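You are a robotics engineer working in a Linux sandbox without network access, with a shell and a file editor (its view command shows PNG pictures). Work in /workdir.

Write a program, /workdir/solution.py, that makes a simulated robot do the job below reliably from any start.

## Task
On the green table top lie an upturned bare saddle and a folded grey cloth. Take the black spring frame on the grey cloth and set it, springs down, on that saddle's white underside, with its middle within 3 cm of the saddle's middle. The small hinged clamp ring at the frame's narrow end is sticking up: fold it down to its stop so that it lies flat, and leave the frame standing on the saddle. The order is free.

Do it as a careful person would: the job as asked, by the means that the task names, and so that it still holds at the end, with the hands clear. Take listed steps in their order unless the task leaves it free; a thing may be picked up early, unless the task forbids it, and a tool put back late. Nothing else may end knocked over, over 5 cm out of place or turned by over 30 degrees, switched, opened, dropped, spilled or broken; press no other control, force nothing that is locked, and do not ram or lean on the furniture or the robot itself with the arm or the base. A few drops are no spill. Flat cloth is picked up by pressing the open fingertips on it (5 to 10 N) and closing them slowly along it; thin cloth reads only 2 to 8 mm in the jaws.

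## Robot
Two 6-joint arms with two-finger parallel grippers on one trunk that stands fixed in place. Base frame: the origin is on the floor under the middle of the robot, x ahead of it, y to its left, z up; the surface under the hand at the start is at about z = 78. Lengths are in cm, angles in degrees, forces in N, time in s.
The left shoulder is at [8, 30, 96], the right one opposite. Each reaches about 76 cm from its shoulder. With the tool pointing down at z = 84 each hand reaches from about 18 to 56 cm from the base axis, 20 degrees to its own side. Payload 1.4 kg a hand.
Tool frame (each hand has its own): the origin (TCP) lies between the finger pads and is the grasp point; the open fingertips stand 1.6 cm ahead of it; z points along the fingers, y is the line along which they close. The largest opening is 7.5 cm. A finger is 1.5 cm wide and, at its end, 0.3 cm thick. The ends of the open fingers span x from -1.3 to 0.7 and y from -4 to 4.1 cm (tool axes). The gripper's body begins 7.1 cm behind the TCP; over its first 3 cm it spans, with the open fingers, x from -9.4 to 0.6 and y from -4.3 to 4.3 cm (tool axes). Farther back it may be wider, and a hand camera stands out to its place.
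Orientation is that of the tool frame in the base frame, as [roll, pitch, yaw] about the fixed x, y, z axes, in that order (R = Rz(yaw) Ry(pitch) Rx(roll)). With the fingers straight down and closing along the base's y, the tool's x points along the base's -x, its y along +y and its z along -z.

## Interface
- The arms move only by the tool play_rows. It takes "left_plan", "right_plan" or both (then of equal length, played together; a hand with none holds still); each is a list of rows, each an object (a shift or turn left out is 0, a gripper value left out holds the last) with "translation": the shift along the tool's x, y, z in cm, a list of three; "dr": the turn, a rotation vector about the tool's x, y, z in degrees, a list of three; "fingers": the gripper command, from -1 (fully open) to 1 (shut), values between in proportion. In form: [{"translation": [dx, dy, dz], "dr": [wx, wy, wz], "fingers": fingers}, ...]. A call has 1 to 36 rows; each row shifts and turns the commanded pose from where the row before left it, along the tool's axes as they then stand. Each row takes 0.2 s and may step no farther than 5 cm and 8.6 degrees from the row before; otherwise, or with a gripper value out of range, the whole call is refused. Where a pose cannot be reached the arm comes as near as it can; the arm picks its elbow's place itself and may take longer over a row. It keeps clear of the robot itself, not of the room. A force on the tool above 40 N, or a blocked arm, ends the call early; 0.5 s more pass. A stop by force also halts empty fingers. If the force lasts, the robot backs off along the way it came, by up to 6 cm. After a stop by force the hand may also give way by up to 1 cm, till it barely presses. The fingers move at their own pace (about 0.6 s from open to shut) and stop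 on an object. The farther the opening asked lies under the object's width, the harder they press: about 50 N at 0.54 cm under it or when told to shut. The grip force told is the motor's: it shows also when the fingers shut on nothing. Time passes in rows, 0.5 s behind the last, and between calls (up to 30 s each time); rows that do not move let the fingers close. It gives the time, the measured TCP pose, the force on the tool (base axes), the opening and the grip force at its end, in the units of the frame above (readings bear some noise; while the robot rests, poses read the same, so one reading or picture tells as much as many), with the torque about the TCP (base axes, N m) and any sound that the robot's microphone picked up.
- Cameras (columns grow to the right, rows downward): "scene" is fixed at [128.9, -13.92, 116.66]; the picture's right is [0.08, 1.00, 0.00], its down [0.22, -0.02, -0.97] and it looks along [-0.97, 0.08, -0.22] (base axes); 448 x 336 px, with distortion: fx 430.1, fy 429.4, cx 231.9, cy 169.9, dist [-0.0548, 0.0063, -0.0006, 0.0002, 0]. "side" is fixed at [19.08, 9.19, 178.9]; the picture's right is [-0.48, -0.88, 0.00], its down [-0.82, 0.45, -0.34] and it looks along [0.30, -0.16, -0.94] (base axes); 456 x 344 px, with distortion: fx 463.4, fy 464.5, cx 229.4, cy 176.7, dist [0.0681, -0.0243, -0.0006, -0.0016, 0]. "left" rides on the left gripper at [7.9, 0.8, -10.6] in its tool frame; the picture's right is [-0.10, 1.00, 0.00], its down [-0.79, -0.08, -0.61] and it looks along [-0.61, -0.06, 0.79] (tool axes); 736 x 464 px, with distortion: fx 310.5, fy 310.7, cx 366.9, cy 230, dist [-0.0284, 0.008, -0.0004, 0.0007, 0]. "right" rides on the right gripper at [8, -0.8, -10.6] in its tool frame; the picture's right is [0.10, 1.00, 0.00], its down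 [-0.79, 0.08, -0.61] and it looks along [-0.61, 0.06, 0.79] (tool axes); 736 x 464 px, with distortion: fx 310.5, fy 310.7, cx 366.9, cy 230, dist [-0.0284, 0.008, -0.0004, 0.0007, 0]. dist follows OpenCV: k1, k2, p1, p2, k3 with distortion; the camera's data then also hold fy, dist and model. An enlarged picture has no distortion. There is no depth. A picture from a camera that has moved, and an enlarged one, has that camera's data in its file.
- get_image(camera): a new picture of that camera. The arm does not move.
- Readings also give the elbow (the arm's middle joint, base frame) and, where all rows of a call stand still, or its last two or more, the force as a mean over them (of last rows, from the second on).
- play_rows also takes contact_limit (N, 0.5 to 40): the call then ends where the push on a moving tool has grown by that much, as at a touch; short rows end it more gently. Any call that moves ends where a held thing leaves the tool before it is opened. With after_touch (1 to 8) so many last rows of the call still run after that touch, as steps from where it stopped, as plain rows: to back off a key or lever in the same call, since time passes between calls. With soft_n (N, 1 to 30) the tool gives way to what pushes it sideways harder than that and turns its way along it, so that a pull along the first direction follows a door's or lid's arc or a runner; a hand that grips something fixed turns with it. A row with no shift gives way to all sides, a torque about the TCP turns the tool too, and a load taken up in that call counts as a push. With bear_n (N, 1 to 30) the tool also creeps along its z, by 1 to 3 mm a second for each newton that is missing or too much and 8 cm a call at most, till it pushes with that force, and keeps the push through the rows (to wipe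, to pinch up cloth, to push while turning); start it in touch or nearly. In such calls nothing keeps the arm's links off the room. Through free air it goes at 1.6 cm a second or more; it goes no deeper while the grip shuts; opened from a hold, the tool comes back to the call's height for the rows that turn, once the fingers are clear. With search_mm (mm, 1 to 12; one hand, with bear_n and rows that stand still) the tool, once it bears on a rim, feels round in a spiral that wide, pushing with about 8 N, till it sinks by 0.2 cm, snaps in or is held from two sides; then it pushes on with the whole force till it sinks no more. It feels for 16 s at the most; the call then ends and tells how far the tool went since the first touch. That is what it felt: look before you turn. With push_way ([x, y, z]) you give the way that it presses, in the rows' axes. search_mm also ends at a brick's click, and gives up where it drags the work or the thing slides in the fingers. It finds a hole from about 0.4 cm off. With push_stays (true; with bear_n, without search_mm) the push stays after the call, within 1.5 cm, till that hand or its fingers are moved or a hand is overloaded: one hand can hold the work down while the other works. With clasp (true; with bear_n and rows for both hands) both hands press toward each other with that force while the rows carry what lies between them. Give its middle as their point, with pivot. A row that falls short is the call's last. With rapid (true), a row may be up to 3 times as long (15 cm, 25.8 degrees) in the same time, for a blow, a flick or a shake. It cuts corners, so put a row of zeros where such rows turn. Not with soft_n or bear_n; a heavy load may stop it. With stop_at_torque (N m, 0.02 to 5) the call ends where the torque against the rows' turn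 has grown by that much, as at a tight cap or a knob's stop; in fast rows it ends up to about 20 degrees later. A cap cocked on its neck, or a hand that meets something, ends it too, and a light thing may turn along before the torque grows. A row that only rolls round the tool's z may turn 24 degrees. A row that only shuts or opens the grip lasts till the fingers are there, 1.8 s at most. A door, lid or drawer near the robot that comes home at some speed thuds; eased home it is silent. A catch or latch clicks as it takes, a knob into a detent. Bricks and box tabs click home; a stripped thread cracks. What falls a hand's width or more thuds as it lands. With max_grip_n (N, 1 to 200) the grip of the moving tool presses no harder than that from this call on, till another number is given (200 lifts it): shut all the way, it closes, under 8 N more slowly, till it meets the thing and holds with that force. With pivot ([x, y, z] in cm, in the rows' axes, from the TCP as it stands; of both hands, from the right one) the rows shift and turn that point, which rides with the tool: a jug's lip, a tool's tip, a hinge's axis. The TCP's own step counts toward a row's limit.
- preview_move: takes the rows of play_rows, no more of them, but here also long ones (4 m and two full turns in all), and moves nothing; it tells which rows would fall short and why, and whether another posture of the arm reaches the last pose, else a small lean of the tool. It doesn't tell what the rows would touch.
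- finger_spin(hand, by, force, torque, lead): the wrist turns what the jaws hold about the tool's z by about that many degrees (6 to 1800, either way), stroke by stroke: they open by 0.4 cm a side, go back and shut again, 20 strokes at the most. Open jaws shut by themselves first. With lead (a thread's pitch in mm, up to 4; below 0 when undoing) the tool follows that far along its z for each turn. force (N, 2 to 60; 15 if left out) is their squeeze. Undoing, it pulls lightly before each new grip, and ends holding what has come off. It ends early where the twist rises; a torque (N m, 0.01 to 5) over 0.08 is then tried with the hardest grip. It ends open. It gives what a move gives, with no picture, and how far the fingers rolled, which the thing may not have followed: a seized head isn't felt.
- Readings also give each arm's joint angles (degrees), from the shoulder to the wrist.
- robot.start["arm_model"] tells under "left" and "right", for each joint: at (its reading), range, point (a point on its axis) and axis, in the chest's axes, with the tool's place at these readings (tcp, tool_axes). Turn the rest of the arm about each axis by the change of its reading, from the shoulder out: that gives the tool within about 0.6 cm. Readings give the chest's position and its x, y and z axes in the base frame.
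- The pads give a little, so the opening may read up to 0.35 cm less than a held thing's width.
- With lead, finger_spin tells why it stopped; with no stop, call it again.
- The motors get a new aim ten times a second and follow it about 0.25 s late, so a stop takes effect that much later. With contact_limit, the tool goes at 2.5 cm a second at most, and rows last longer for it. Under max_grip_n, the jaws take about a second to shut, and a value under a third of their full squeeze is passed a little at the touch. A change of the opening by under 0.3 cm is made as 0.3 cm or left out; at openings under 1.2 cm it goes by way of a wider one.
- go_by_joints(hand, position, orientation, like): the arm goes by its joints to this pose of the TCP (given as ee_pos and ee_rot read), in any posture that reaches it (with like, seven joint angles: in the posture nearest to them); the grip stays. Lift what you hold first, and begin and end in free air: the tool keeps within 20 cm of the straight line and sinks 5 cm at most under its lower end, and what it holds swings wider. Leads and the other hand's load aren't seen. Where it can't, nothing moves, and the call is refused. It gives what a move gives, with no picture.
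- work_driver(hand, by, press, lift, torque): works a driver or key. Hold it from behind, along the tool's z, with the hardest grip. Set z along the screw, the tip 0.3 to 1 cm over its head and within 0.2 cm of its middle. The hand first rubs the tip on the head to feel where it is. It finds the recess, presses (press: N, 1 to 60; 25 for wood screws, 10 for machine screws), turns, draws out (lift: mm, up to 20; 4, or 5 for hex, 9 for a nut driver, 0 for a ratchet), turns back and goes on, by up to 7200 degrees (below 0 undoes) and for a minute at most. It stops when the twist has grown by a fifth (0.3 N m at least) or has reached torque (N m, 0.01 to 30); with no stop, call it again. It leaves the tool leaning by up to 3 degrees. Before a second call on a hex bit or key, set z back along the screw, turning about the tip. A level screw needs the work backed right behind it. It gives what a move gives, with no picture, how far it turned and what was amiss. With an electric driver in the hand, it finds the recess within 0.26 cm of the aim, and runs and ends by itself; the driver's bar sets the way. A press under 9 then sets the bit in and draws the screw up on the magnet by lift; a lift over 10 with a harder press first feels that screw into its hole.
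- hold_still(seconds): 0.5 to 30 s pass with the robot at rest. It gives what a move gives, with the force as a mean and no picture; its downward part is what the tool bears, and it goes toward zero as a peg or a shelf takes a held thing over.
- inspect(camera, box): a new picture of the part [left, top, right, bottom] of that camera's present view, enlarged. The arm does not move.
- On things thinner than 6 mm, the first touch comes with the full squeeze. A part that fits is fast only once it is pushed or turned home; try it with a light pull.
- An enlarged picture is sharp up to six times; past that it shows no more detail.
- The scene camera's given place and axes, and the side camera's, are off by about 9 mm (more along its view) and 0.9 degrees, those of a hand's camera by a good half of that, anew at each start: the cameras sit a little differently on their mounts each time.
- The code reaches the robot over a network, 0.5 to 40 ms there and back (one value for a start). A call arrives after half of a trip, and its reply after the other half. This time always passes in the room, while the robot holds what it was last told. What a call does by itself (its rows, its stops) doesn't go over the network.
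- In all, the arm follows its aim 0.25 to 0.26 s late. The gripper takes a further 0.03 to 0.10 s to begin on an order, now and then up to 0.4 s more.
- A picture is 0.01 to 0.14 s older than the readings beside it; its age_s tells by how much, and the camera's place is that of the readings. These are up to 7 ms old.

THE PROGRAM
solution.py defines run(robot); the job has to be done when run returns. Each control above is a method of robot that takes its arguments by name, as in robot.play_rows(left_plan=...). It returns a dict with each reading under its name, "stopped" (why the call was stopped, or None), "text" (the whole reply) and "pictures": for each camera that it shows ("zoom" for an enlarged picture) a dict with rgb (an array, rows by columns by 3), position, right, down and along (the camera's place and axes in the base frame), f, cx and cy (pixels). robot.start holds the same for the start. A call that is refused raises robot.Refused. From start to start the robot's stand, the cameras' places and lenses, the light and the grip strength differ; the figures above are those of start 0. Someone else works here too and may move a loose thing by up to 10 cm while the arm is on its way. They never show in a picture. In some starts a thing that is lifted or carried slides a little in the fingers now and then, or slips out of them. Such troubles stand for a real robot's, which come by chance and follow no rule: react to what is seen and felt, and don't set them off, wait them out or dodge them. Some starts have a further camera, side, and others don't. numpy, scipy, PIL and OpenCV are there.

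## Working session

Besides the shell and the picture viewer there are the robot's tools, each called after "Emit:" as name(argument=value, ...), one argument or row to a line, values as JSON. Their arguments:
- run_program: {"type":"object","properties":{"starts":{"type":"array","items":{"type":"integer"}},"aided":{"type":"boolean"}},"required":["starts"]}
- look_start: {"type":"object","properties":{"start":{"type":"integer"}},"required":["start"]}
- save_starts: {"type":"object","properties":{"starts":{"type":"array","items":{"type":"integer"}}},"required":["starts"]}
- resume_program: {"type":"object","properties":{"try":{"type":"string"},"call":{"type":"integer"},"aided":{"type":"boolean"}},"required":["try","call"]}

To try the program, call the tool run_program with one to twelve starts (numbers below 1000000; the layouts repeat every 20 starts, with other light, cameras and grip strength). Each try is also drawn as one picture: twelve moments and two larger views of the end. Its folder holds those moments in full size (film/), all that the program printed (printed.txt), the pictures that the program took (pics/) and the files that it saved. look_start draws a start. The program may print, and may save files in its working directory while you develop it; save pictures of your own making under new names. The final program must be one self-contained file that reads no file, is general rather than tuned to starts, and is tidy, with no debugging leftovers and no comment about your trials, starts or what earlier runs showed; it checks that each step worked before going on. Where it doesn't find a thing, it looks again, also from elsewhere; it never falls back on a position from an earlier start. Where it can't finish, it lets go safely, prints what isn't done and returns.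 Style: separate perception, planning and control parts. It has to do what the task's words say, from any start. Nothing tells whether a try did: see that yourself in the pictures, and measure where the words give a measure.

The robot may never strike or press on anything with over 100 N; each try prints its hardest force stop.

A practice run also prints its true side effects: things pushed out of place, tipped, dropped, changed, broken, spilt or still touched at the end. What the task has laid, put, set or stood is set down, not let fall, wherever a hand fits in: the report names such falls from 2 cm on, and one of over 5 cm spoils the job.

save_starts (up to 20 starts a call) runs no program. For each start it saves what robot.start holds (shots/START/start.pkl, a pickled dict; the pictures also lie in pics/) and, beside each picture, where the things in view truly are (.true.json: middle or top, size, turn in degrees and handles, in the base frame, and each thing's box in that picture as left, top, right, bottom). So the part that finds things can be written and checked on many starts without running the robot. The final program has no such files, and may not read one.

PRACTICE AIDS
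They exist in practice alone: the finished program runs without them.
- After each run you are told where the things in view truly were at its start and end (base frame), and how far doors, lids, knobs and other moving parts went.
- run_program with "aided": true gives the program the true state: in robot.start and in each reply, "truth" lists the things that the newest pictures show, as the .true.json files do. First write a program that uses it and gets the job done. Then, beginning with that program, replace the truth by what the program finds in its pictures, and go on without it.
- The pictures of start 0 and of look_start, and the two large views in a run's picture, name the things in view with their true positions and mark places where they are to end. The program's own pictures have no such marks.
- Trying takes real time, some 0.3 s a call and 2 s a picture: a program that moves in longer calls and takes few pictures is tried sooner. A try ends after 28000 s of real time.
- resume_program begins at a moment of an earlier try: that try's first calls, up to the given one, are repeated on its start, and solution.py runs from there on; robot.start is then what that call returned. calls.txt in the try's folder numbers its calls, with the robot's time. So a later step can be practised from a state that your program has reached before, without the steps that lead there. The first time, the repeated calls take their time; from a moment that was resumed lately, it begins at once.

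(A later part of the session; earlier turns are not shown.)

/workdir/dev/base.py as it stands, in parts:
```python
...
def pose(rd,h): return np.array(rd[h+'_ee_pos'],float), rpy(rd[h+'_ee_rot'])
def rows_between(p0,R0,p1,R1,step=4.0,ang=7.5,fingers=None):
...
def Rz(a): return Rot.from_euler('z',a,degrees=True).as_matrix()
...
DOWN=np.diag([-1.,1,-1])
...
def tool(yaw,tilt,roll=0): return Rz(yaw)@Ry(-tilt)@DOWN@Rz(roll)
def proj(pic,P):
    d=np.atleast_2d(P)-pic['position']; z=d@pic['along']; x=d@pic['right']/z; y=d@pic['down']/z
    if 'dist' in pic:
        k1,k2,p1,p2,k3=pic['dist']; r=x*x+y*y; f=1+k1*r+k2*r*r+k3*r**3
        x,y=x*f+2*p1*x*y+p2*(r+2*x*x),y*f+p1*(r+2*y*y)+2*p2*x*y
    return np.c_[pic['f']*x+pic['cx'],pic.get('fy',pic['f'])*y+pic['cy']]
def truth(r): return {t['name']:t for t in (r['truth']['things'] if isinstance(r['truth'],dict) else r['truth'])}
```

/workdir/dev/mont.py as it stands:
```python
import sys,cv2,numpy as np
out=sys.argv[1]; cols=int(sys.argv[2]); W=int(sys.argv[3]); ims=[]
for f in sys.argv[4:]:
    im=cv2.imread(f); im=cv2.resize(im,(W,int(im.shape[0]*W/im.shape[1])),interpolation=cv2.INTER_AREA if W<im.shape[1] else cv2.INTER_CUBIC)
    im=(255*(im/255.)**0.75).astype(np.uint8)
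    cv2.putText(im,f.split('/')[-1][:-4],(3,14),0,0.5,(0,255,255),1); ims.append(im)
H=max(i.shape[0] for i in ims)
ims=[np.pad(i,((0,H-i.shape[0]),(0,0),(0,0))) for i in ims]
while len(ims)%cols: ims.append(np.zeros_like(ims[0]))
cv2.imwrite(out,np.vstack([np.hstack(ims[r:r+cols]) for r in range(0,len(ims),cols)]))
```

Emit:
run_program(
  starts=[0,3,4,13,17],
  aided=true,
)

```text
start 0: the program ran to its end; ended at 0 s after 4 calls; force stops 0; side effects: none; picture: runs/003_start0/film.png
truly, at the start (base frame, cm): spring frame middle [51.9, 13.0, 84.3], turned -90.0 degrees; bicycle saddle middle [50.9, -17.6, 82.4], turned -111.0 degrees; seat post clamp middle [53.6, 13.0, 89.3], turned to 80.0 degrees (shut 0.0, open 100.0); flange nut middle [46.0, -31.6, 78.3], turned -50.0 degrees; flange nut middle [50.1, -36.6, 78.3], turned -21.0 degrees; flange nut middle [52.0, -33.7, 78.3], turned -67.0 degrees; flange nut middle [52.2, -35.0, 78.3], turned -44.0 degrees; flange nut middle [53.9, -32.0, 78.3], turned -90.0 degrees; folded cleaning cloth middle [52.0, 13.0, 79.0], turned -90.0 degrees; torn bag of nuts middle [67.2, -38.7, 79.4]; water bottle middle [62.9, -65.0, 81.0], turned -53.0 degrees; bottle cap middle [54.3, -71.6, 81.0], turned -53.0 degrees
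truly, at the end (base frame, cm): spring frame middle [51.9, 13.0, 84.3], turned -90.0 degrees; bicycle saddle middle [50.9, -17.6, 82.4], turned -111.0 degrees; seat post clamp middle [53.6, 13.0, 89.3], turned to 80.0 degrees (shut 0.0, open 100.0); flange nut middle [46.0, -31.6, 78.3], turned -50.0 degrees; flange nut middle [50.1, -36.6, 78.3], turned -21.0 degrees; flange nut middle [52.0, -33.7, 78.3], turned -67.0 degrees; flange nut middle [52.2, -35.0, 78.3], turned -44.0 degrees; flange nut middle [53.9, -32.0, 78.3], turned -90.0 degrees; folded cleaning cloth middle [52.0, 13.0, 79.0], turned -90.0 degrees; torn bag of nuts middle [67.2, -38.7, 79.4]; water bottle middle [62.9, -65.0, 81.0], turned -53.0 degrees; bottle cap middle [54.3, -71.6, 81.0], turned -53.0 degrees
truly, parts that move: seat post clamp turns from 0 (shut) to 100 (open) degrees: 80 at the start, 80 to 80 on the way, 80 at the end

start 3: the program ran to its end; ended at 0 s after 4 calls; force stops 0; side effects: none; picture: runs/003_start3/film.png
truly, at the start (base frame, cm): spring frame middle [51.9, 13.0, 84.3], turned -90.0 degrees; bicycle saddle middle [50.9, -17.6, 82.4], turned -111.0 degrees; seat post clamp middle [53.6, 13.0, 89.3], turned to 80.0 degrees (shut 0.0, open 100.0); flange nut middle [46.0, -31.6, 78.3], turned -50.0 degrees; flange nut middle [50.1, -36.6, 78.3], turned -21.0 degrees; flange nut middle [52.0, -33.7, 78.3], turned -67.0 degrees; flange nut middle [52.2, -35.0, 78.3], turned -44.0 degrees; flange nut middle [53.9, -32.0, 78.3], turned -90.0 degrees; folded cleaning cloth middle [52.0, 13.0, 79.0], turned -90.0 degrees; torn bag of nuts middle [67.2, -38.7, 79.4]; water bottle middle [62.9, -65.0, 81.0], turned -53.0 degrees
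truly, at the end (base frame, cm): spring frame middle [51.9, 13.0, 84.3], turned -90.0 degrees; bicycle saddle middle [50.9, -17.6, 82.4], turned -111.0 degrees; seat post clamp middle [53.6, 13.0, 89.3], turned to 80.0 degrees (shut 0.0, open 100.0); flange nut middle [46.0, -31.6, 78.3], turned -50.0 degrees; flange nut middle [50.1, -36.6, 78.3], turned -21.0 degrees; flange nut middle [52.0, -33.7, 78.3], turned -67.0 degrees; flange nut middle [52.2, -35.0, 78.3], turned -44.0 degrees; flange nut middle [53.9, -32.0, 78.3], turned -90.0 degrees; folded cleaning cloth middle [52.0, 13.0, 79.0], turned -90.0 degrees; torn bag of nuts middle [67.2, -38.7, 79.4]; water bottle middle [62.9, -65.0, 81.0], turned -53.0 degrees
truly, parts that move: seat post clamp turns from 0 (shut) to 100 (open) degrees: 80 at the start, 80 to 80 on the way, 80 at the end

start 4: the program ran to its end; ended at 0 s after 4 calls; force stops 0; side effects: none; picture: runs/003_start4/film.png
truly, at the start (base frame, cm): spring frame middle [56.9, 18.0, 84.3], turned -90.0 degrees; bicycle saddle middle [55.9, -12.6, 82.4], turned -111.0 degrees; seat post clamp middle [58.6, 18.0, 89.3], turned to 80.0 degrees (shut 0.0, open 100.0); flange nut middle [51.0, -26.6, 78.3], turned -50.0 degrees; flange nut middle [55.1, -31.6, 78.3], turned -21.0 degrees; flange nut middle [57.0, -28.7, 78.3], turned -67.0 degrees; flange nut middle [57.2, -30.0, 78.3], turned -44.0 degrees; flange nut middle [58.9, -27.0, 78.3], turned -90.0 degrees; folded cleaning cloth middle [57.0, 18.0, 79.0], turned -90.0 degrees; torn bag of nuts middle [72.2, -33.7, 79.4]; water bottle middle [67.9, -60.0, 81.0], turned -53.0 degrees; bottle cap middle [59.3, -66.6, 81.0], turned -53.0 degrees
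truly, at the end (base frame, cm): spring frame middle [56.9, 18.0, 84.3], turned -90.0 degrees; bicycle saddle middle [55.9, -12.6, 82.4], turned -111.0 degrees; seat post clamp middle [58.6, 18.0, 89.3], turned to 80.0 degrees (shut 0.0, open 100.0); flange nut middle [51.0, -26.6, 78.3], turned -50.0 degrees; flange nut middle [55.1, -31.6, 78.3], turned -21.0 degrees; flange nut middle [57.0, -28.7, 78.3], turned -67.0 degrees; flange nut middle [57.2, -30.0, 78.3], turned -44.0 degrees; flange nut middle [58.9, -27.0, 78.3], turned -90.0 degrees; folded cleaning cloth middle [57.0, 18.0, 79.0], turned -90.0 degrees; torn bag of nuts middle [72.2, -33.7, 79.4]; water bottle middle [67.9, -60.0, 81.0], turned -53.0 degrees; bottle cap middle [59.3, -66.6, 81.0], turned -53.0 degrees
truly, parts that move: seat post clamp turns from 0 (shut) to 100 (open) degrees: 80 at the start, 80 to 80 on the way, 80 at the end

start 13: the program ran to its end; ended at 0 s after 4 calls; force stops 0; side effects: none; picture: runs/003_start13/film.png
truly, at the start (base frame, cm): spring frame middle [56.9, 18.0, 84.3], turned -90.0 degrees; bicycle saddle middle [55.9, -12.6, 82.4], turned -111.0 degrees; seat post clamp middle [58.6, 18.0, 89.3], turned to 80.0 degrees (shut 0.0, open 100.0); flange nut middle [51.0, -26.6, 78.3], turned -50.0 degrees; flange nut middle [55.1, -31.6, 78.3], turned -21.0 degrees; flange nut middle [57.0, -28.7, 78.3], turned -67.0 degrees; flange nut middle [57.2, -30.0, 78.3], turned -44.0 degrees; flange nut middle [58.9, -27.0, 78.3], turned -90.0 degrees; folded cleaning cloth middle [57.0, 18.0, 79.0], turned -90.0 degrees; torn bag of nuts middle [72.2, -33.7, 79.4]; water bottle middle [67.9, -60.0, 81.0], turned -53.0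 degrees; bottle cap middle [59.3, -66.6, 81.0], turned -53.0 degrees
truly, at the end (base frame, cm): spring frame middle [56.9, 18.0, 84.3], turned -90.0 degrees; bicycle saddle middle [55.9, -12.6, 82.4], turned -111.0 degrees; seat post clamp middle [58.6, 18.0, 89.3], turned to 80.0 degrees (shut 0.0, open 100.0); flange nut middle [51.0, -26.6, 78.3], turned -50.0 degrees; flange nut middle [55.1, -31.6, 78.3], turned -21.0 degrees; flange nut middle [57.0, -28.7, 78.3], turned -67.0 degrees; flange nut middle [57.2, -30.0, 78.3], turned -44.0 degrees; flange nut middle [58.9, -27.0, 78.3], turned -90.0 degrees; folded cleaning cloth middle [57.0, 18.0, 79.0], turned -90.0 degrees; torn bag of nuts middle [72.2, -33.7, 79.4]; water bottle middle [67.9, -60.0, 81.0], turned -53.0 degrees; bottle cap middle [59.3, -66.6, 81.0], turned -53.0 degrees
truly, parts that move: seat post clamp turns from 0 (shut) to 100 (open) degrees: 80 at the start, 80 to 80 on the way, 80 at the end

start 17: the program ran to its end; ended at 0 s after 4 calls; force stops 0; side effects: none; picture: runs/003_start17/film.png
truly, at the start (base frame, cm): spring frame middle [56.9, 13.0, 84.3], turned -90.0 degrees; bicycle saddle middle [55.9, -17.6, 82.4], turned -111.0 degrees; seat post clamp middle [58.6, 13.0, 89.3], turned to 80.0 degrees (shut 0.0, open 100.0); flange nut middle [51.0, -31.6, 78.3], turned -50.0 degrees; flange nut middle [55.1, -36.6, 78.3], turned -21.0 degrees; flange nut middle [57.0, -33.7, 78.3], turned -67.0 degrees; flange nut middle [57.2, -35.0, 78.3], turned -44.0 degrees; flange nut middle [58.9, -32.0, 78.3], turned -90.0 degrees; folded cleaning cloth middle [57.0, 13.0, 79.0], turned -90.0 degrees; torn bag of nuts middle [72.2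, -38.7, 79.4]
truly, at the end (base frame, cm): spring frame middle [56.9, 13.0, 84.3], turned -90.0 degrees; bicycle saddle middle [55.9, -17.6, 82.4], turned -111.0 degrees; seat post clamp middle [58.6, 13.0, 89.3], turned to 80.0 degrees (shut 0.0, open 100.0); flange nut middle [51.0, -31.6, 78.3], turned -50.0 degrees; flange nut middle [55.1, -36.6, 78.3], turned -21.0 degrees; flange nut middle [57.0, -33.7, 78.3], turned -67.0 degrees; flange nut middle [57.2, -35.0, 78.3], turned -44.0 degrees; flange nut middle [58.9, -32.0, 78.3], turned -90.0 degrees; folded cleaning cloth middle [57.0, 13.0, 79.0], turned -90.0 degrees; torn bag of nuts middle [72.2, -38.7, 79.4]
truly, parts that move: seat post clamp turns from 0 (shut) to 100 (open) degrees: 80 at the start, 80 to 80 on the way, 80 at the end
```

```bash
cd /workdir; python3 dev/mont.py v.png 3 520 runs/003_start{3,4,13,17}/pics/00{1,2}_zoom.png runs/003_start{3,4}/pics/00{3,4}_zoom.png
```

```text
(no output)
```

View /workdir/v.png

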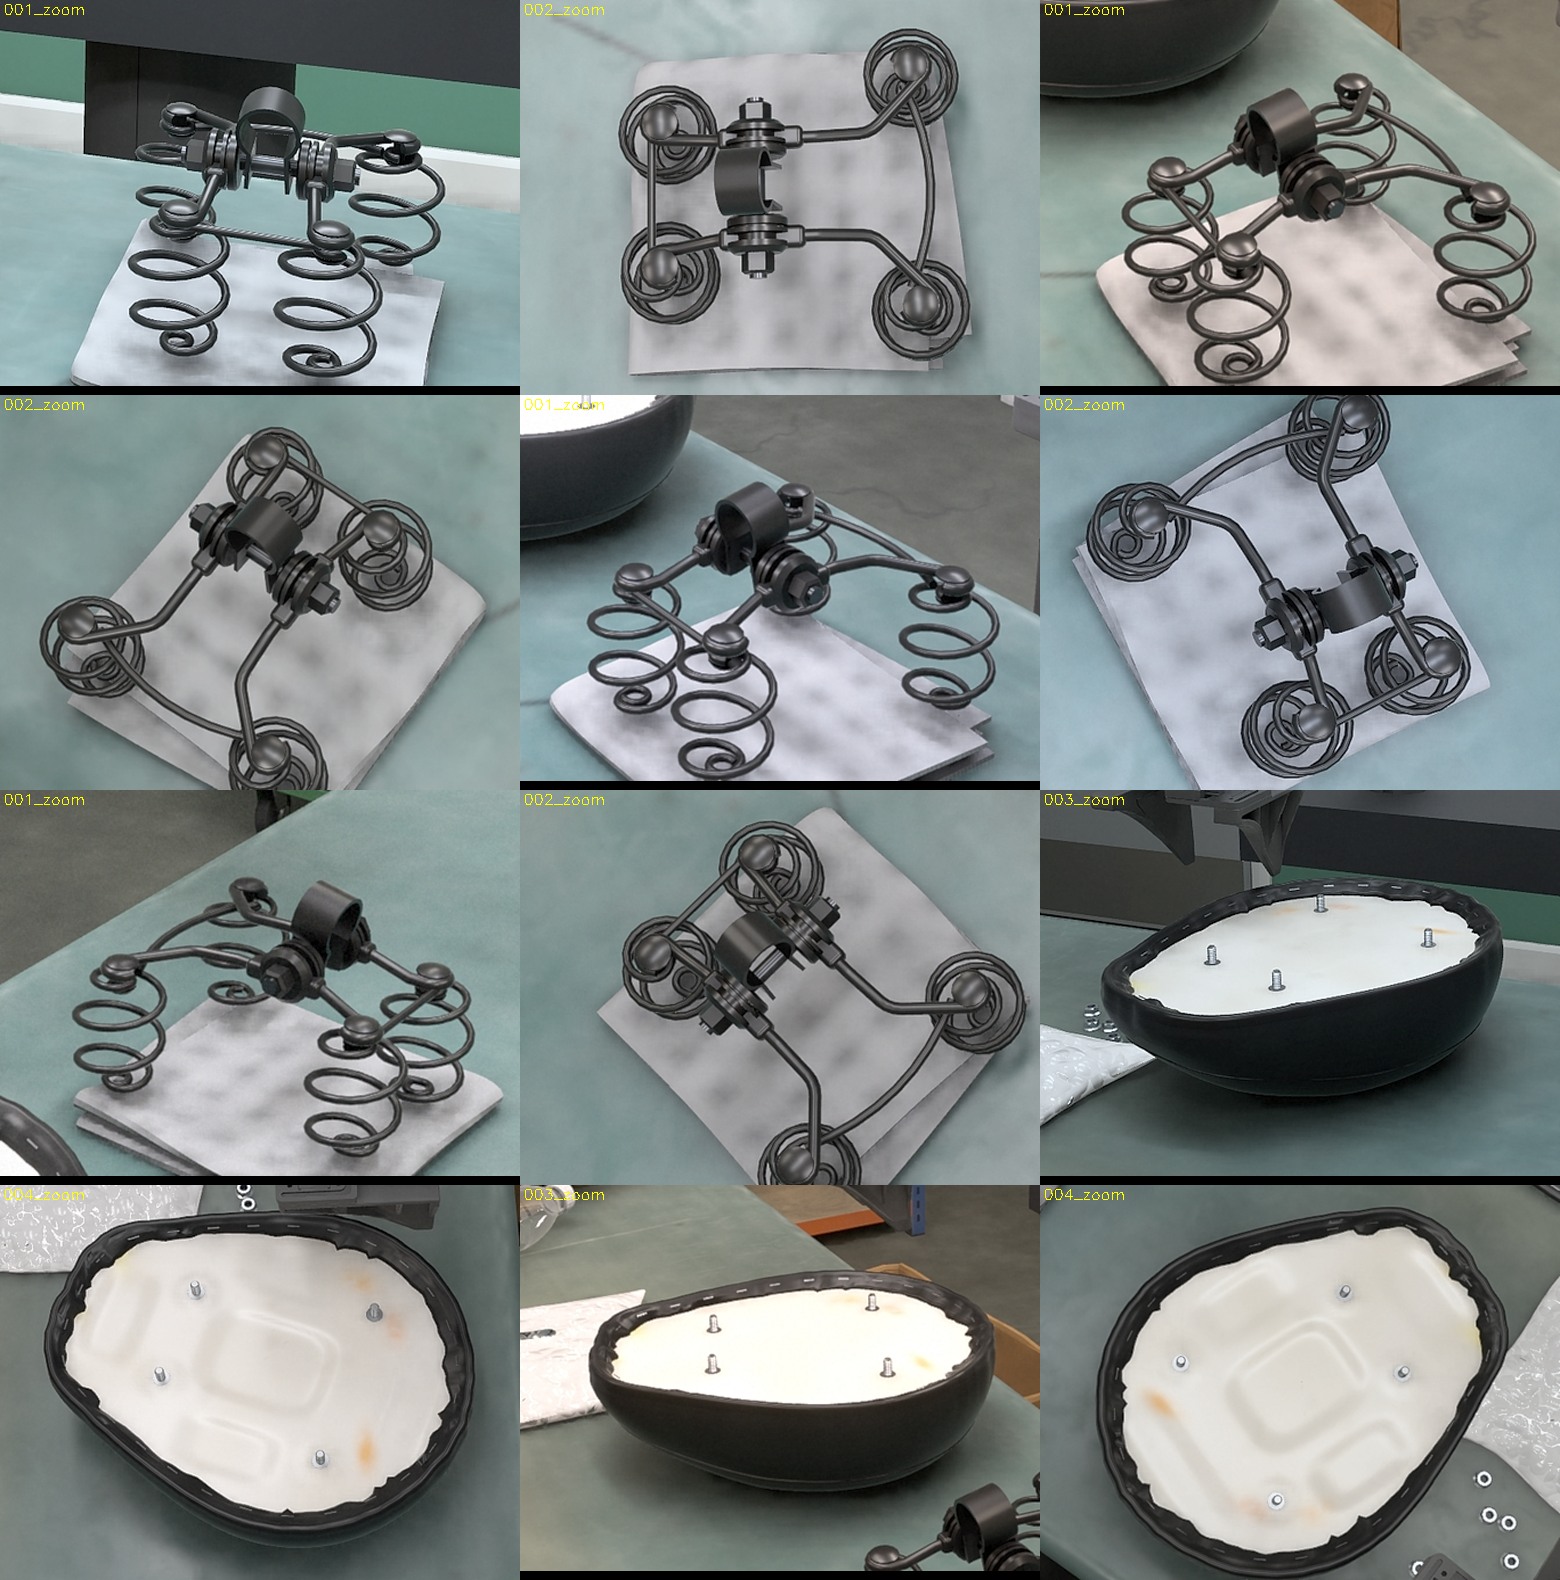

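```bash
cd /workdir; cat > dev/fitmodel.py <<'E'
import sys; sys.path.insert(0,'/workdir/dev')
from base import *
from scipy.optimize import least_squares
from scipy.ndimage import map_coordinates
import glob
views=[]
for d in sorted(glob.glob('/workdir/runs/003_start*')):
    for name,cam,T,pic in pickle.load(open(d+'/log.pkl','rb')):
        if name!='spring frame': continue
        pic=dict(pic); pic['position']=pic['position']-np.array([T['centre'][0],T['centre'][1],79.9]); pic['id']=d.split('start')[-1]+cam
        views.append(pic)
V={v['id']:v for v in views}
# cap top centres picked in the montage: rear +y, rear -y, front +y, front -y, and nut ends +y, -y
def m(id,ox,oy,pts):
    s=V[id]['rgb'].shape[1]/520
    return id,[None if p is None else ((p[0]-ox+.5)*s-.5,(p[1]-oy+.5)*s-.5) for p in pts]
obs=dict([m('3scene',0,0,[(399,140),(181,112),(332,234),(179,212),(357,176),None]),
m('3side',520,0,[(921,303),(910,63),(659,268),(658,121),(759,277),(756,98)]),
m('4scene',1040,0,[(1490,197),(1352,84),(1238,247),(1168,169),(1335,210),None]),
m('4side',0,395,[(78,622),(268,755),(264,452),(383,527),(195,510),(335,605)]),
m('13scene',520,395,[(953,577),(795,495),(724,636),(633,574),(814,594),None]),
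m('13side',1040,395,[(1352,411),(1151,514),(1443,657),(1315,722),(1412,560),(1259,638)]),
m('17scene',0,790,[(247,887),(119,967),(433,973),(360,1029),None,(270,986)]),
m('17side',520,790,[(797,1164),(969,990),(652,955),(760,853),(707,1028),(832,904)])])
def camvar(v,c):
    R=Rot.from_rotvec(c[3:]*0.01).as_matrix(); w=dict(v)
    w['position']=v['position']+c[:3]
    for k in ('right','down','along'): w[k]=R@v[k]
    return w
def pts(a): return np.array([[a[0],a[1],a[2]],[a[0],-a[1],a[2]],[a[3],a[4],a[5]],[a[3],-a[4],a[5]],[1.4,a[6],7.5],[1.4,-a[6],7.5]])
ids=list(obs)
def res(x):
    r=[]
    for i,k in enumerate(ids):
        c=x[7+6*i:13+6*i]; u=proj(camvar(V[k],c),pts(x[:7]))
        for p,q in zip(obs[k],u):
            if p is not None: r+=list((q-p)/1.5)
        r+=list(c/[.6,.6,.6,1,1,1])
    return np.array(r)
if __name__=='__main__':
    s=least_squares(res,np.r_[-6,5.5,7,6,3.4,6.5,4,np.zeros(6*len(ids))]); print(s.x[:7].round(2),s.cost); print(s.x[7:].reshape(-1,6).round(1))
    pickle.dump([camvar(V[k],s.x[7+6*i:13+6*i]) for i,k in enumerate(ids)],open('/workdir/dev/views.pkl','wb'))
E
python3 dev/fitmodel.py; python3 - <<'E'
import cv2
a=cv2.imread('/workdir/runs/003_start3/pics/001_zoom.png')[60:333,100:400]
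b=cv2.imread('/workdir/runs/003_start17/pics/001_zoom.png')[60:333,50:420]
im=cv2.resize(cv2.hconcat([a,b]),None,fx=2.3,fy=2.3,interpolation=cv2.INTER_CUBIC)
cv2.imwrite('/workdir/v.png',(255*(im/255.)**0.6).astype('uint8'))
E
```

```text
[-5.98  5.52  6.6   5.97  3.39  6.67  4.04] 19.392238803943954
[[-0.1  0.1  0.2  0.1 -0.2  0.8]
 [ 0.2  0.  -0.5  0.4 -0.2 -0.4]
 [ 0.7  0.6  0.2  0.1 -0.4  0.2]
 [ 0.1  0.1 -0.2 -0.4 -0.2 -0.1]
 [ 0.3  0.3 -0.1  0.2  0.4  0. ]
 [ 0.2 -0.5  0.2 -0.2 -0.4 -0.3]
 [-0.7  0.4 -0.2 -0.6  0.2  0.6]
 [ 0.1  0.2  0.2  0.3 -0.6 -0.2]]
```

View /workdir/v.png

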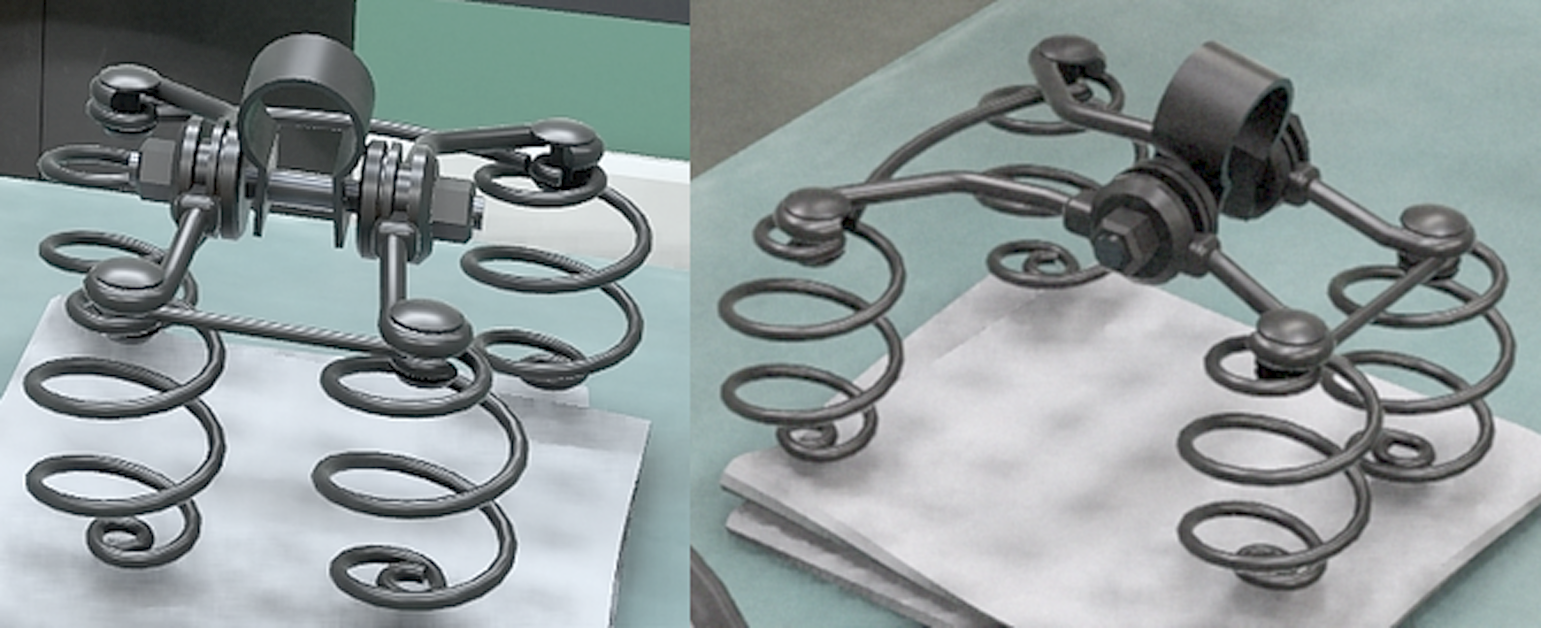

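```bash
cd /workdir; cat > dev/fit2.py <<'E'
import sys; sys.path.insert(0,'/workdir/dev')
from base import *
from scipy.optimize import least_squares, minimize
from scipy.ndimage import map_coordinates
views=pickle.load(open('/workdir/dev/views.pkl','rb'))
for v in views:
    g=cv2.cvtColor(v['rgb'],cv2.COLOR_RGB2GRAY).astype(np.float32); g=cv2.GaussianBlur(g,(0,0),1.5)
    bg=cv2.morphologyEx(g,cv2.MORPH_CLOSE,cv2.getStructuringElement(cv2.MORPH_ELLIPSE,(21,21)))
    d=np.clip((1-g/bg)/0.45,0,1); d=np.maximum(d,0.6*(bg<75))
    v['D']={s:cv2.GaussianBlur(d,(0,0),s) for s in (1.5,3)}
def score(P,s):
    t=0
    for v in views:
        u=proj(v,P); t+=map_coordinates(v['D'][s],[u[:,1],u[:,0]],order=1,cval=0.5).mean()
    return t/len(views)
def helix(c,ph,sg,p,n=160):
    N,r0,R,a0,a1,z0,z1,b=p
    u=np.linspace(0,N,n); e=np.minimum(u,N-u); w=np.clip((e-a0)/(a1-a0),0,1); r=r0+(R-r0)*w
    z=z0+(z1-z0)*np.clip((u-b)/(N-2*b),0,1); a=ph+sg*2*np.pi*u
    return np.c_[c[0]+r*np.cos(a),c[1]+r*np.sin(a),z]
C=[(-6,5.5),(-6,-5.5),(6,3.4),(6,-3.4)]
if __name__=='__main__':
  for c in C:
    best=[]
    for sg in (1,-1):
      for N in (4.5,5,5.5,6):
        for ph in np.arange(0,6.28,0.4):
          for b in (0.8,1.2,1.5):
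            p=[N,.55,2.15,.5,1.8,.2,5.6,b]
            best.append((score(helix(c,ph,sg,p),3),sg,ph,p))
    best.sort(key=lambda t:-t[0]); out=[]
    for _,sg,ph,p in best[:4]:
        r=minimize(lambda x:-score(helix(c,x[0],sg,x[1:]),1.5),np.r_[ph,p],method='Powell',options=dict(maxfev=900,xtol=.02,direc=np.eye(9)*.1))
        out.append((r.fun,sg,r.x))
    out.sort(key=lambda t:t[0])
    for o in out[:2]: print(c,round(o[0],3),o[1],o[2].round(2))
E
time python3 dev/fit2.py
```

```text
(-6, 5.5) -0.821 1 [3.26 4.53 0.63 2.06 0.67 1.33 0.23 5.72 1.03]
(-6, 5.5) -0.821 1 [3.26 4.55 0.64 2.06 0.71 1.33 0.24 5.75 1.04]
(-6, -5.5) -0.788 1 [-0.12  4.56  0.67  2.08  0.63  1.47  0.25  5.68  1.12]
(-6, -5.5) -0.788 1 [6.16 4.57 0.67 2.08 0.63 1.47 0.24 5.68 1.12]
(6, 3.4) -0.823 1 [3.58 4.63 0.59 2.08 0.67 1.43 0.2  5.72 1.06]
(6, 3.4) -0.822 1 [3.62 4.61 0.59 2.08 0.67 1.42 0.19 5.72 1.05]
(6, -3.4) -0.823 1 [0.94 4.52 0.62 2.04 0.79 1.23 0.28 5.71 1.09]
(6, -3.4) -0.82 1 [1.34 4.35 0.63 2.03 1.04 1.07 0.24 5.69 1.01]
real	0m3.428s
user	0m3.562s
sys	0m0.056s
```

```bash
cd /workdir; cat > dev/fit3.py <<'E'
import sys; sys.path.insert(0,'/workdir/dev')
from fit2 import *
from fitmodel import camvar
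P0=dict(xr=-6,yr=5.5,xf=6,yf=3.4,p0=3.26,p1=-.12,p2=3.6,p3=.9,N=4.55,r0=.62,R=2.07,a0=.67,a1=1.4,z0=.22,z1=5.72,b=1.07,rw=.2,
 A_x=-5.5,A_y=5.6,A_z=6.35,B_x=-3.5,B_y=2.6,B_z=7.1,C_x=-2.5,C_y=2.3,C_z=7.4,D_x=3.3,D_y=2.3,D_z=7.3,E_x=5.2,E_y=2.6,E_z=6.5,F_x=6,F_y=2.8,F_z=6.35,rr=.3,
 br_x=-5.8,br_y=5,br_z=6,br_bx=-1,br_bz=0.2,bf_x=6.3,bf_z=6.1,rb=.22,cap_r=.95,cap_z0=6.1,cap_z1=6.75,cap_top=7.1,nut_r=.6,nut_z=5.2,
 disc_r=1.3,disc_y0=1.55,disc_y1=2.9,bolt_r=.7,bolt_y=3.8,ring_c=2.2,ring_r=1.45,ring_w=1.05,ear_y=.8,ear_w=1.,ear_l=.9,lug_x=1.9,lug_r=.45)
K=list(P0)
def poly(P,step=.4):
    P=np.array(P,float); s=np.r_[0,np.cumsum(np.linalg.norm(np.diff(P,axis=0),axis=1))]; t=np.linspace(0,s[-1],24)
    return np.stack([np.interp(t,s,P[:,i]) for i in range(3)],1)
ang=np.linspace(0,2*np.pi,25)
def build(m):
    W=[];H=[]
    C=[(m['xr'],m['yr']),(m['xr'],-m['yr']),(m['xf'],m['yf']),(m['xf'],-m['yf'])]
    cz=lambda c,r,z:np.c_[c[0]+r*np.cos(ang),c[1]+r*np.sin(ang),np.full(25,z)]
    cy=lambda r,y:np.c_[1.4+r*np.cos(ang),np.full(25,y),7.5+r*np.sin(ang)]
    for i,c in enumerate(C):
        W.append((helix(c,m['p%d'%i],1,[m[k] for k in 'N r0 R a0 a1 z0 z1 b'.split()],110),m['rw']))
        H.append(np.vstack([cz(c,m['cap_r'],m['cap_z0']),cz(c,m['cap_r'],m['cap_z1']),cz(c,.35,m['cap_top'])]))
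        H.append(np.vstack([cz(c,m['nut_r'],m['nut_z']),cz(c,m['nut_r'],6.2)]))
    for s in (1,-1):
        W.append((np.array([[m[k+'_x'],s*m[k+'_y'],m[k+'_z']] for k in 'ABCDEF']),m['rr']))
        W.append((np.array([[1.4-m['lug_x']+.4,s*2.3,7.45],[1.4+m['lug_x']-.4,s*2.3,7.45]]),m['lug_r']))
        H.append(np.vstack([cy(m['disc_r'],s*m['disc_y0']),cy(m['disc_r'],s*m['disc_y1'])]))
        H.append(np.vstack([cy(m['bolt_r'],s*2.5),cy(m['bolt_r'],s*m['bolt_y'])]))
    t=np.linspace(-1,1,15); W.append((np.c_[m['br_x']+m['br_bx']*(1-t*t),t*m['br_y'],m['br_z']+m['br_bz']*(1-t*t)],m['rb']))
    W.append((np.array([[m['bf_x'],-3,m['bf_z']],[m['bf_x'],3,m['bf_z']]]),m['rb']))
    W.append((np.array([[1.4,-2,7.5],[1.4,2,7.5]]),.4))
    a=np.radians(80); e=np.array([np.cos(a),0,np.sin(a)]); n=np.array([-np.sin(a),0,np.cos(a)]); o=np.array([1.4,0,7.5]); Y=np.array([0,1.,0])
    ph=np.linspace(-2.55,2.55,17); rim=o+np.outer(m['ring_c']+m['ring_r']*np.cos(ph),e)+np.outer(m['ring_r']*np.sin(ph),Y)
    for p,q in zip(rim[:-1],rim[1:]): H.append(np.array([p+n*m['ring_w'],p-n*m['ring_w'],q+n*m['ring_w'],q-n*m['ring_w']]))
    for s in (1,-1): H.append(np.array([o+s*Y*(m['ear_y']+d)+e*l+n*w for d in (-.08,.08) for l in (-m['ear_l'],1.1) for w in (-m['ear_w'],m['ear_w'])]))
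    return W,H
def render(v,W,H,ss=2):
    h,w=v['rgb'].shape[:2]; im=np.zeros((h*ss,w*ss),np.uint8)
    fx=lambda u:np.round(((u+.5)*ss-.5)*16).astype(np.int32)
    for P,r in W:
        u=proj(v,P); rp=r*v['f']/((P-v['position'])@v['along']).mean()-0.35
        d=np.diff(u,axis=0); nn=d[:,::-1]*[1,-1]/(np.linalg.norm(d,axis=1)[:,None]+1e-9)*rp
        Q=fx(np.stack([u[:-1]+nn,u[1:]+nn,u[1:]-nn,u[:-1]-nn],1))
        for q in Q: cv2.fillConvexPoly(im,q,255,cv2.LINE_AA,4)
    for P in H: cv2.fillConvexPoly(im,cv2.convexHull(fx(proj(v,P))),255,cv2.LINE_AA,4)
    return cv2.resize(im,(w,h),interpolation=cv2.INTER_AREA).astype(np.float32)/255
def prep(v,m):
    sil=render(v,*build(m)); g=cv2.GaussianBlur(cv2.cvtColor(v['rgb'],cv2.COLOR_RGB2GRAY),(0,0),.7)
    bg=cv2.inpaint(g,cv2.dilate((sil>0).astype(np.uint8),np.ones((9,9))),3,cv2.INPAINT_TELEA).astype(np.float32)
    fg=np.median(g[sil>.99]); d=np.clip((bg-g)/np.maximum(bg-fg,1)*1.1,0,1)
    d=np.maximum(d,cv2.erode((sil>.9).astype(np.uint8),np.ones((5,5))))
    v['T']=d; v['Wt']=np.clip((bg-fg-15)/30,0,1)*cv2.dilate((sil>0).astype(np.uint8),np.ones((13,13))); v['ix']=np.nonzero(v['Wt'].ravel()>0)[0]
def rv(v,WH): return (cv2.GaussianBlur((render(v,*WH)-v['T'])*v['Wt'],(0,0),1.2)).ravel()[v['ix']]
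m=dict(P0)
for it in range(9):
    for v in views: prep(v,m)
    WH=build(m); n=len(K); A=np.zeros((n+6*len(views),)*2); g=np.zeros(len(A)); cost=0
    var=[(build({**m,k:m[k]+.02}),build({**m,k:m[k]-.02})) for k in K]
    for i,v in enumerate(views):
        r=rv(v,WH); cost+=r@r; J=[(rv(v,a)-rv(v,b))/.04 for a,b in var]
        ctr=np.array([0,0,4.])
        def mv(c):
            R=Rot.from_rotvec(c[3:]*.1).as_matrix(); w=dict(v); w['position']=ctr+R@(v['position']-ctr)+c[:3]
            for k in ('right','down','along'): w[k]=R@v[k]
            return w
        J+=[(rv(mv(e*.02),WH)-rv(mv(-e*.02),WH))/.04 for e in np.eye(6)]
        J=np.array(J,float); ix=np.r_[np.arange(n),n+6*i+np.arange(6)]; A[np.ix_(ix,ix)]+=J@J.T; g[ix]+=J@r
    d=-np.linalg.solve(A+np.eye(len(A))*300,g)*1.2
    for j,k in enumerate(K): m[k]+=d[j]
    for i,v in enumerate(views): v.update(mv(d[n+6*i:n+6*i+6]))
    print(it,cost,flush=True)
print({k:round(float(x),2) for k,x in m.items()})
ims=[]
for v in views[:6]:
    im=cv2.resize(v['rgb'][:330,:440,::-1],None,fx=1.2,fy=1.2); s=cv2.resize(render(v,*build(m))[:330,:440],None,fx=1.2,fy=1.2)
    im[cv2.Canny((s>.5).astype(np.uint8)*255,50,100)>0]=(0,255,255); ims.append(im)
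cv2.imwrite('/workdir/v.png',np.vstack([np.hstack(ims[:3]),np.hstack(ims[3:])]))
E
time python3 dev/fit3.py
```

```text
0 22035.514496645323
1 12402.565500443876
2 9611.23297937938
3 9359.87460252633
4 9004.586281455795
5 9016.026769983431
6 9138.45138334389
7 8960.025742529824
8 8788.536705915458
{'xr': -5.89, 'yr': 5.51, 'xf': 5.96, 'yf': 3.29, 'p0': 2.42, 'p1': -0.66, 'p2': 3.32, 'p3': 0.18, 'N': 4.82, 'r0': 0.59, 'R': 2.1, 'a0': 0.73, 'a1': 1.54, 'z0': 0.43, 'z1': 5.94, 'b': 1.22, 'rw': 0.22, 'A_x': -6.1, 'A_y': 5.33, 'A_z': 6.75, 'B_x': -4.07, 'B_y': 2.44, 'B_z': 6.89, 'C_x': -2.4, 'C_y': 2.27, 'C_z': 7.15, 'D_x': 2.97, 'D_y': 2.22, 'D_z': 7.29, 'E_x': 5.05, 'E_y': 2.48, 'E_z': 6.58, 'F_x': 6.03, 'F_y': 2.51, 'F_z': 6.57, 'rr': 0.29, 'br_x': -5.4, 'br_y': 4.9, 'br_z': 6.16, 'br_bx': -1.19, 'br_bz': -0.04, 'bf_x': 6.43, 'bf_z': 6.2, 'rb': 0.21, 'cap_r': 1.0, 'cap_z0': 6.33, 'cap_z1': 6.7, 'cap_top': 7.19, 'nut_r': 0.65, 'nut_z': 5.53, 'disc_r': 1.34, 'disc_y0': 1.41, 'disc_y1': 2.87, 'bolt_r': 0.69, 'bolt_y': 3.89, 'ring_c': 2.2, 'ring_r': 1.46, 'ring_w': 1.0, 'ear_y': 0.93, 'ear_w': 1.0, 'ear_l': 0.69, 'lug_x': 2.3, 'lug_r': 0.56}
real	0m37.247s
user	0m46.387s
sys	0m1.808s
```

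View /workdir/v.png

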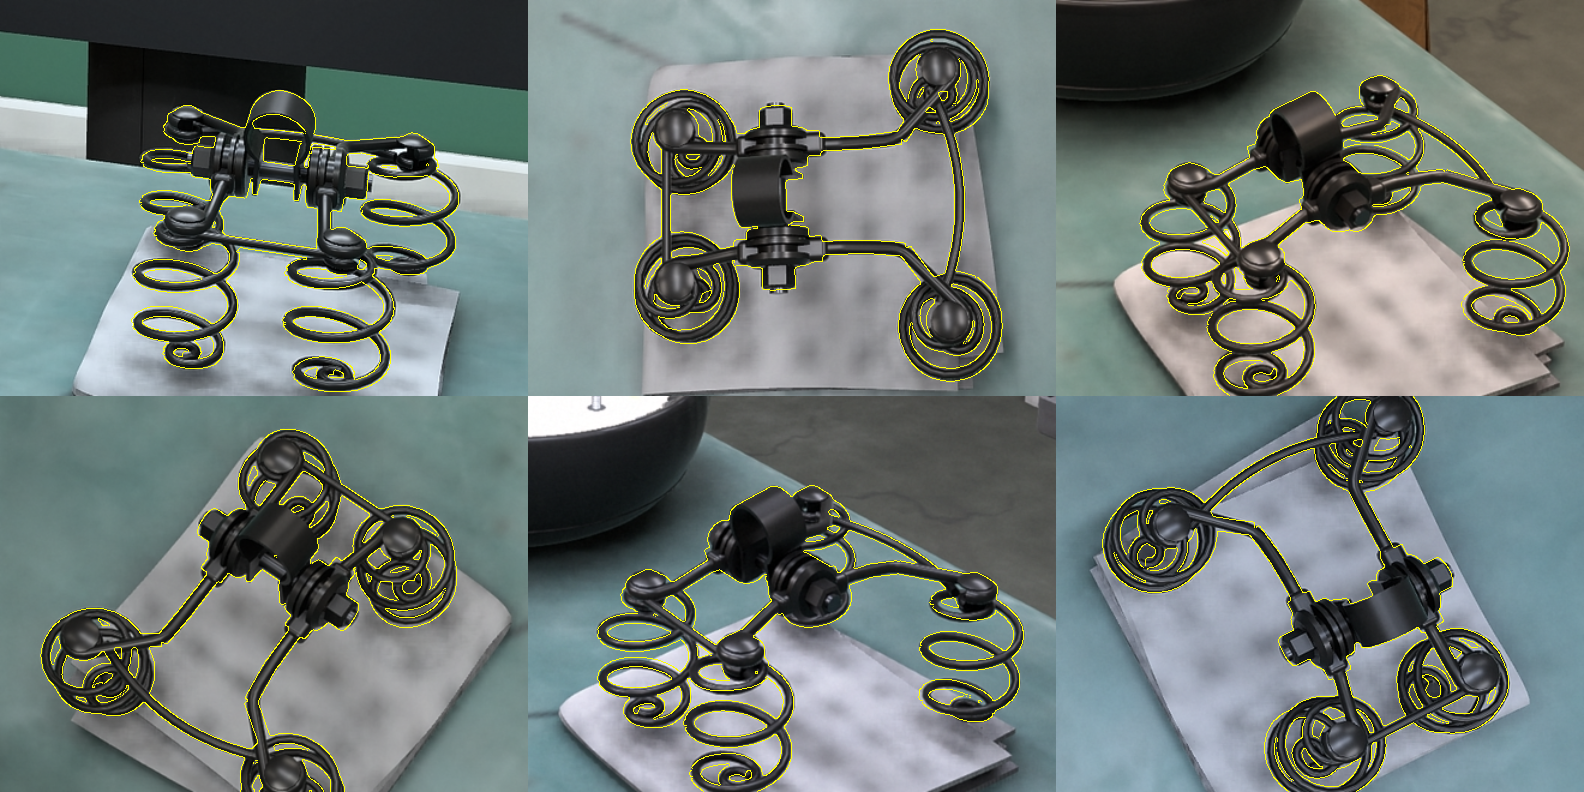

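```bash
cd /workdir && cat > dev/base2.py <<'E'
class Arm:
    def __init__(s,robot,h,log=None):
        s.r=robot;s.h=h;s.last=robot.start;s.log=log if log is not None else []
    def play(s,rows,tag='',**kw):
        while rows:
            s.last=s.r.play_rows(**{s.h+'_plan':rows[:36]},**kw); rows=rows[36:]
            if s.last['stopped']: break
        l=s.last;h=s.h
        print(tag,h,l[h+'_ee_pos'],l[h+'_ee_rot'],'F',l[h+'_wrist_force'],l[h+'_torque'],l['stopped'],'w',l[h+'_width'],l[h+'_gripper_force'],'t',l['t'],l.get('sound',''))
    def go(s,p,R,step=3.0,ang=6,fingers=None,tag='',**kw):
        p=np.array(p,float); q,Q=pose(s.last,s.h)
        s.play(rows_between(q,Q,p,R,step,ang,fingers),tag+' '+str(p.round(1)),**kw)
    def grip(s,f,**kw): s.play([{'fingers':f}],'grip',**kw)
    def look(s,*cams):
        for c in cams:
            r=s.r.get_image(camera=c); s.log.append((c,s.last,r))
        T=truth(r)
        for n in ('spring frame','bicycle saddle'):
            if n in T: print('    ',n,T[n]['centre'],T[n]['yaw'],T[n]['tilt'],end='')
        if 'seat post clamp' in T: print(' ring',T['seat post clamp']['now'],T['seat post clamp']['pivot'],T['seat post clamp']['axis'],end='')
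        print()
        return T
    def zoom(s,cam,c,rad=16):
        pic=s.r.start['pictures'].get(cam)
        if pic is None: return
        u=proj(pic,np.array(c,float))[0]; r=rad*pic['f']/np.linalg.norm(c-pic['position']); H,W=pic['rgb'].shape[:2]
        s.r.inspect(camera=cam,box=[int(max(0,u[0]-r)),int(max(0,u[1]-r*.8)),int(min(W,u[0]+r)),int(min(H,u[1]+r*.8))])
E
cat dev/base.py dev/base2.py > solution.py; cat >> solution.py <<'E'
def run(robot):
    log=[]; L=Arm(robot,'left',log); R=Arm(robot,'right',log)
    T=truth(robot.start); F=np.array(T['spring frame']['centre']); F[2]=79.9; S=np.array(T['bicycle saddle']['centre'])
    R.go([34,-42,96],DOWN)
    L.go([42,28,100],tool(0,20))
    L.go(F+[-4,0,22],tool(0,25)); L.look('left')
    L.go(F+[-4,0,16],tool(0,30)); L.look('left')
    Q=tool(0,62)
    L.go(F+[-10,0,14],Q); T=L.look('left')
    F=np.array(T['spring frame']['centre']); F[2]=79.9
    L.go(F+[-6,0,9.4],Q); L.look('left')
    L.go(F+[-2.2,0,7.3],Q,step=1); L.look('left'); L.zoom('scene',F+[0,0,6])
    L.grip(1); L.look('left','scene'); L.zoom('scene',F+[0,0,6])
    print(robot.hold_still(seconds=1)['left_wrist_force'])
    L.go(F+[-2.2,0,16.5],Q,step=1.5); L.look('left','scene'); L.zoom('scene',F+[0,0,14])
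    print(robot.hold_still(seconds=1)['left_wrist_force'])
    Q2=tool(-21,62); S[2]=85; G=S+Rz(-21)@[-2.2,0,7.3]
    L.go(G+[0,0,4.3],Q2,step=2); L.look('left','right','scene'); L.zoom('scene',S+[0,0,6],20)
    L.go(G+[0,0,-2],Q2,step=.5,contact_limit=8); L.look('left','scene'); L.zoom('scene',S+[0,0,6],20)
    L.grip(-1); L.look('left','scene');L.zoom('scene',S+[0,0,6],20)
    p,_=pose(L.last,'left')
    L.go(p+Rz(-21)@[-4,0,4],Q2,step=1.5); L.look('left','scene'); L.zoom('scene',S+[0,0,6],20); L.zoom('side',S+[0,0,6],20)
    pickle.dump(log,open('log.pkl','wb'))
E
```

```text
(no output)
```

Emit:
run_program(
  starts=[0],
  aided=true,
)

```text
start 0: the program ran to its end; ended at 26 s after 41 calls; force stops 0; side effects: none; picture: runs/004_start0/film.png
truly, at the start (base frame, cm): spring frame middle [51.9, 13.0, 84.3], turned -90.0 degrees; bicycle saddle middle [50.9, -17.6, 82.4], turned -111.0 degrees; seat post clamp middle [53.6, 13.0, 89.3], turned to 80.0 degrees (shut 0.0, open 100.0); flange nut middle [46.0, -31.6, 78.3], turned -50.0 degrees; flange nut middle [50.1, -36.6, 78.3], turned -21.0 degrees; flange nut middle [52.0, -33.7, 78.3], turned -67.0 degrees; flange nut middle [52.2, -35.0, 78.3], turned -44.0 degrees; flange nut middle [53.9, -32.0, 78.3], turned -90.0 degrees; folded cleaning cloth middle [52.0, 13.0, 79.0], turned -90.0 degrees; torn bag of nuts middle [67.2, -38.7, 79.4]; water bottle middle [62.9, -65.0, 81.0], turned -53.0 degrees; bottle cap middle [54.3, -71.6, 81.0], turned -53.0 degrees
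truly, at the end (base frame, cm): spring frame middle [51.2, -15.6, 90.5], turned -110.0 degrees; bicycle saddle middle [50.9, -17.6, 82.4], turned -111.0 degrees; seat post clamp middle [53.1, -16.3, 95.3], turned to 80.0 degrees (shut 0.0, open 100.0); flange nut middle [46.0, -31.6, 78.3], turned -50.0 degrees; flange nut middle [50.1, -36.6, 78.3], turned -21.0 degrees; flange nut middle [52.2, -35.0, 78.3], turned -44.0 degrees; flange nut middle [52.0, -33.7, 78.3], turned -67.0 degrees; flange nut middle [53.9, -32.0, 78.3], turned -90.0 degrees; folded cleaning cloth middle [52.0, 13.0, 79.0], turned -90.0 degrees; torn bag of nuts middle [67.2, -38.7, 79.4]; bottle cap middle [54.3, -71.6, 81.0], turned -53.0 degrees; water bottle middle [62.9, -65.0, 81.0], turned -53.0 degrees
truly, parts that move: seat post clamp turns from 0 (shut) to 100 (open) degrees: 80 at the start, 80 to 80 on the way, 80 at the end
.9 
     spring frame [51.9, 13.0, 84.3] -90.0 0     bicycle saddle [50.9, -17.6, 82.4] -111.0 0 ring 80.0 [53.3, 13.0, 87.4] [0.0, -1.0, 0.0]
 [45.9 13.  89.3] left [45.38, 13.16, 89.31] [179.6, 62.4, 179.6] F [-5.3, 2.8, 1.1] [0.05, 0.11, 0.04] None w 7.5 0.1 t 9.1 
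     spring frame [51.9, 13.0, 84.3] -90.0 0     bicycle saddle [50.9, -17.6, 82.4] -111.0 0 ring 80.0 [53.3, 13.0, 87.4] [0.0, -1.0, 0.0]
 [49.7 13.  87.2] left [49.78, 12.91, 87.39] [-179.3, 62.2, -179.3] F [-6.5, 1.8, 2.4] [0.04, 0.1, 0.1] None w 7.5 0.0 t 10.7 
     spring frame [51.9, 13.0, 84.3] -90.0 0     bicycle saddle [50.9, -17.6, 82.4] -111.0 0 ring 80.0 [53.3, 13.0, 87.4] [0.0, -1.0, 0.0]
grip left [49.9, 12.92, 87.47] [-179.2, 62.2, -179.6] F [-2.5, 1.0, 1.3] [-0.04, -0.07, 0.02] None w 5.1 49.7 t 12.3 
     spring frame [51.9, 13.0, 84.3] -90.0 0     bicycle saddle [50.9, -17.6, 82.4] -111.0 0 ring 80.0 [53.3, 13.0, 87.4] [0.0, -1.0, 0.0]
[-3.5, 1.1, 2.2]
 [49.7 13.  96.4] left [48.38, 13.58, 92.73] [175.3, 56.1, 175.4] F [-0.1, -0.1, -6.6] [-0.03, 0.01, 0.02] None w 5.1 50.4 t 15.7 
     spring frame [50.0, 13.9, 89.3] -90.0 7     bicycle saddle [50.9, -17.6, 82.4] -111.0 0 ring 80.0 [51.7, 13.8, 92.2] [-0.01, -1.0, -0.05]
[0.1, 0.4, -6.4]
 [ 48.8 -16.8  96.6] left [49.49, -16.39, 98.2] [175.2, 63.0, 154.7] F [0.0, 0.1, -4.2] [-0.01, 0.08, -0.01] None w 5.1 49.9 t 21.3 
     spring frame [51.6, -16.6, 94.6] -111.0 3     bicycle saddle [50.9, -17.6, 82.4] -111.0 0 ring 80.0 [52.8, -17.2, 97.6] [-0.35, -0.93, -0.05]
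 [ 48.8 -16.8  90.3] left [49.01, -15.84, 94.18] [172.2, 59.6, 151.9] F [-0.8, 2.1, -2.3] [0.0, 0.17, -0.03] stopped in row 8 (left hand): the force on the tool changed by as much as was asked; the commanded pose now lies on the row's line, as far along as the tool got w 5.1 50.0 t 23.6 
     spring frame [51.1, -15.9, 90.6] -111.0 5     bicycle saddle [50.9, -17.6, 82.4] -111.0 0 ring 80.0 [52.3, -16.7, 93.7] [-0.35, -0.93, -0.09]
grip left [49.3, -16.23, 94.69] [173.7, 61.2, 153.1] F [-0.2, -0.5, -2.7] [0.08, 0.06, 0.03] None w 7.47 0.1 t 24.7 
     spring frame [51.2, -15.6, 90.5] -110.0 3     bicycle saddle [50.9, -17.6, 82.4] -111.0 0 ring 80.0 [52.7, -16.2, 93.5] [-0.34, -0.94, -0.01]
 [ 45.6 -14.8  98.7] left [45.89, -15.07, 99.13] [-179.0, 63.2, 160.0] F [5.7, -9.7, 1.7] [0.07, 0.05, -0.02] None w 7.47 0.0 t 26.2 
     spring frame [51.2, -15.6, 90.5] -110.0 3     bicycle saddle [50.9, -17.6, 82.4] -111.0 0 ring 80.0 [52.7, -16.2, 93.5] [-0.34, -0.94, -0.01]
```

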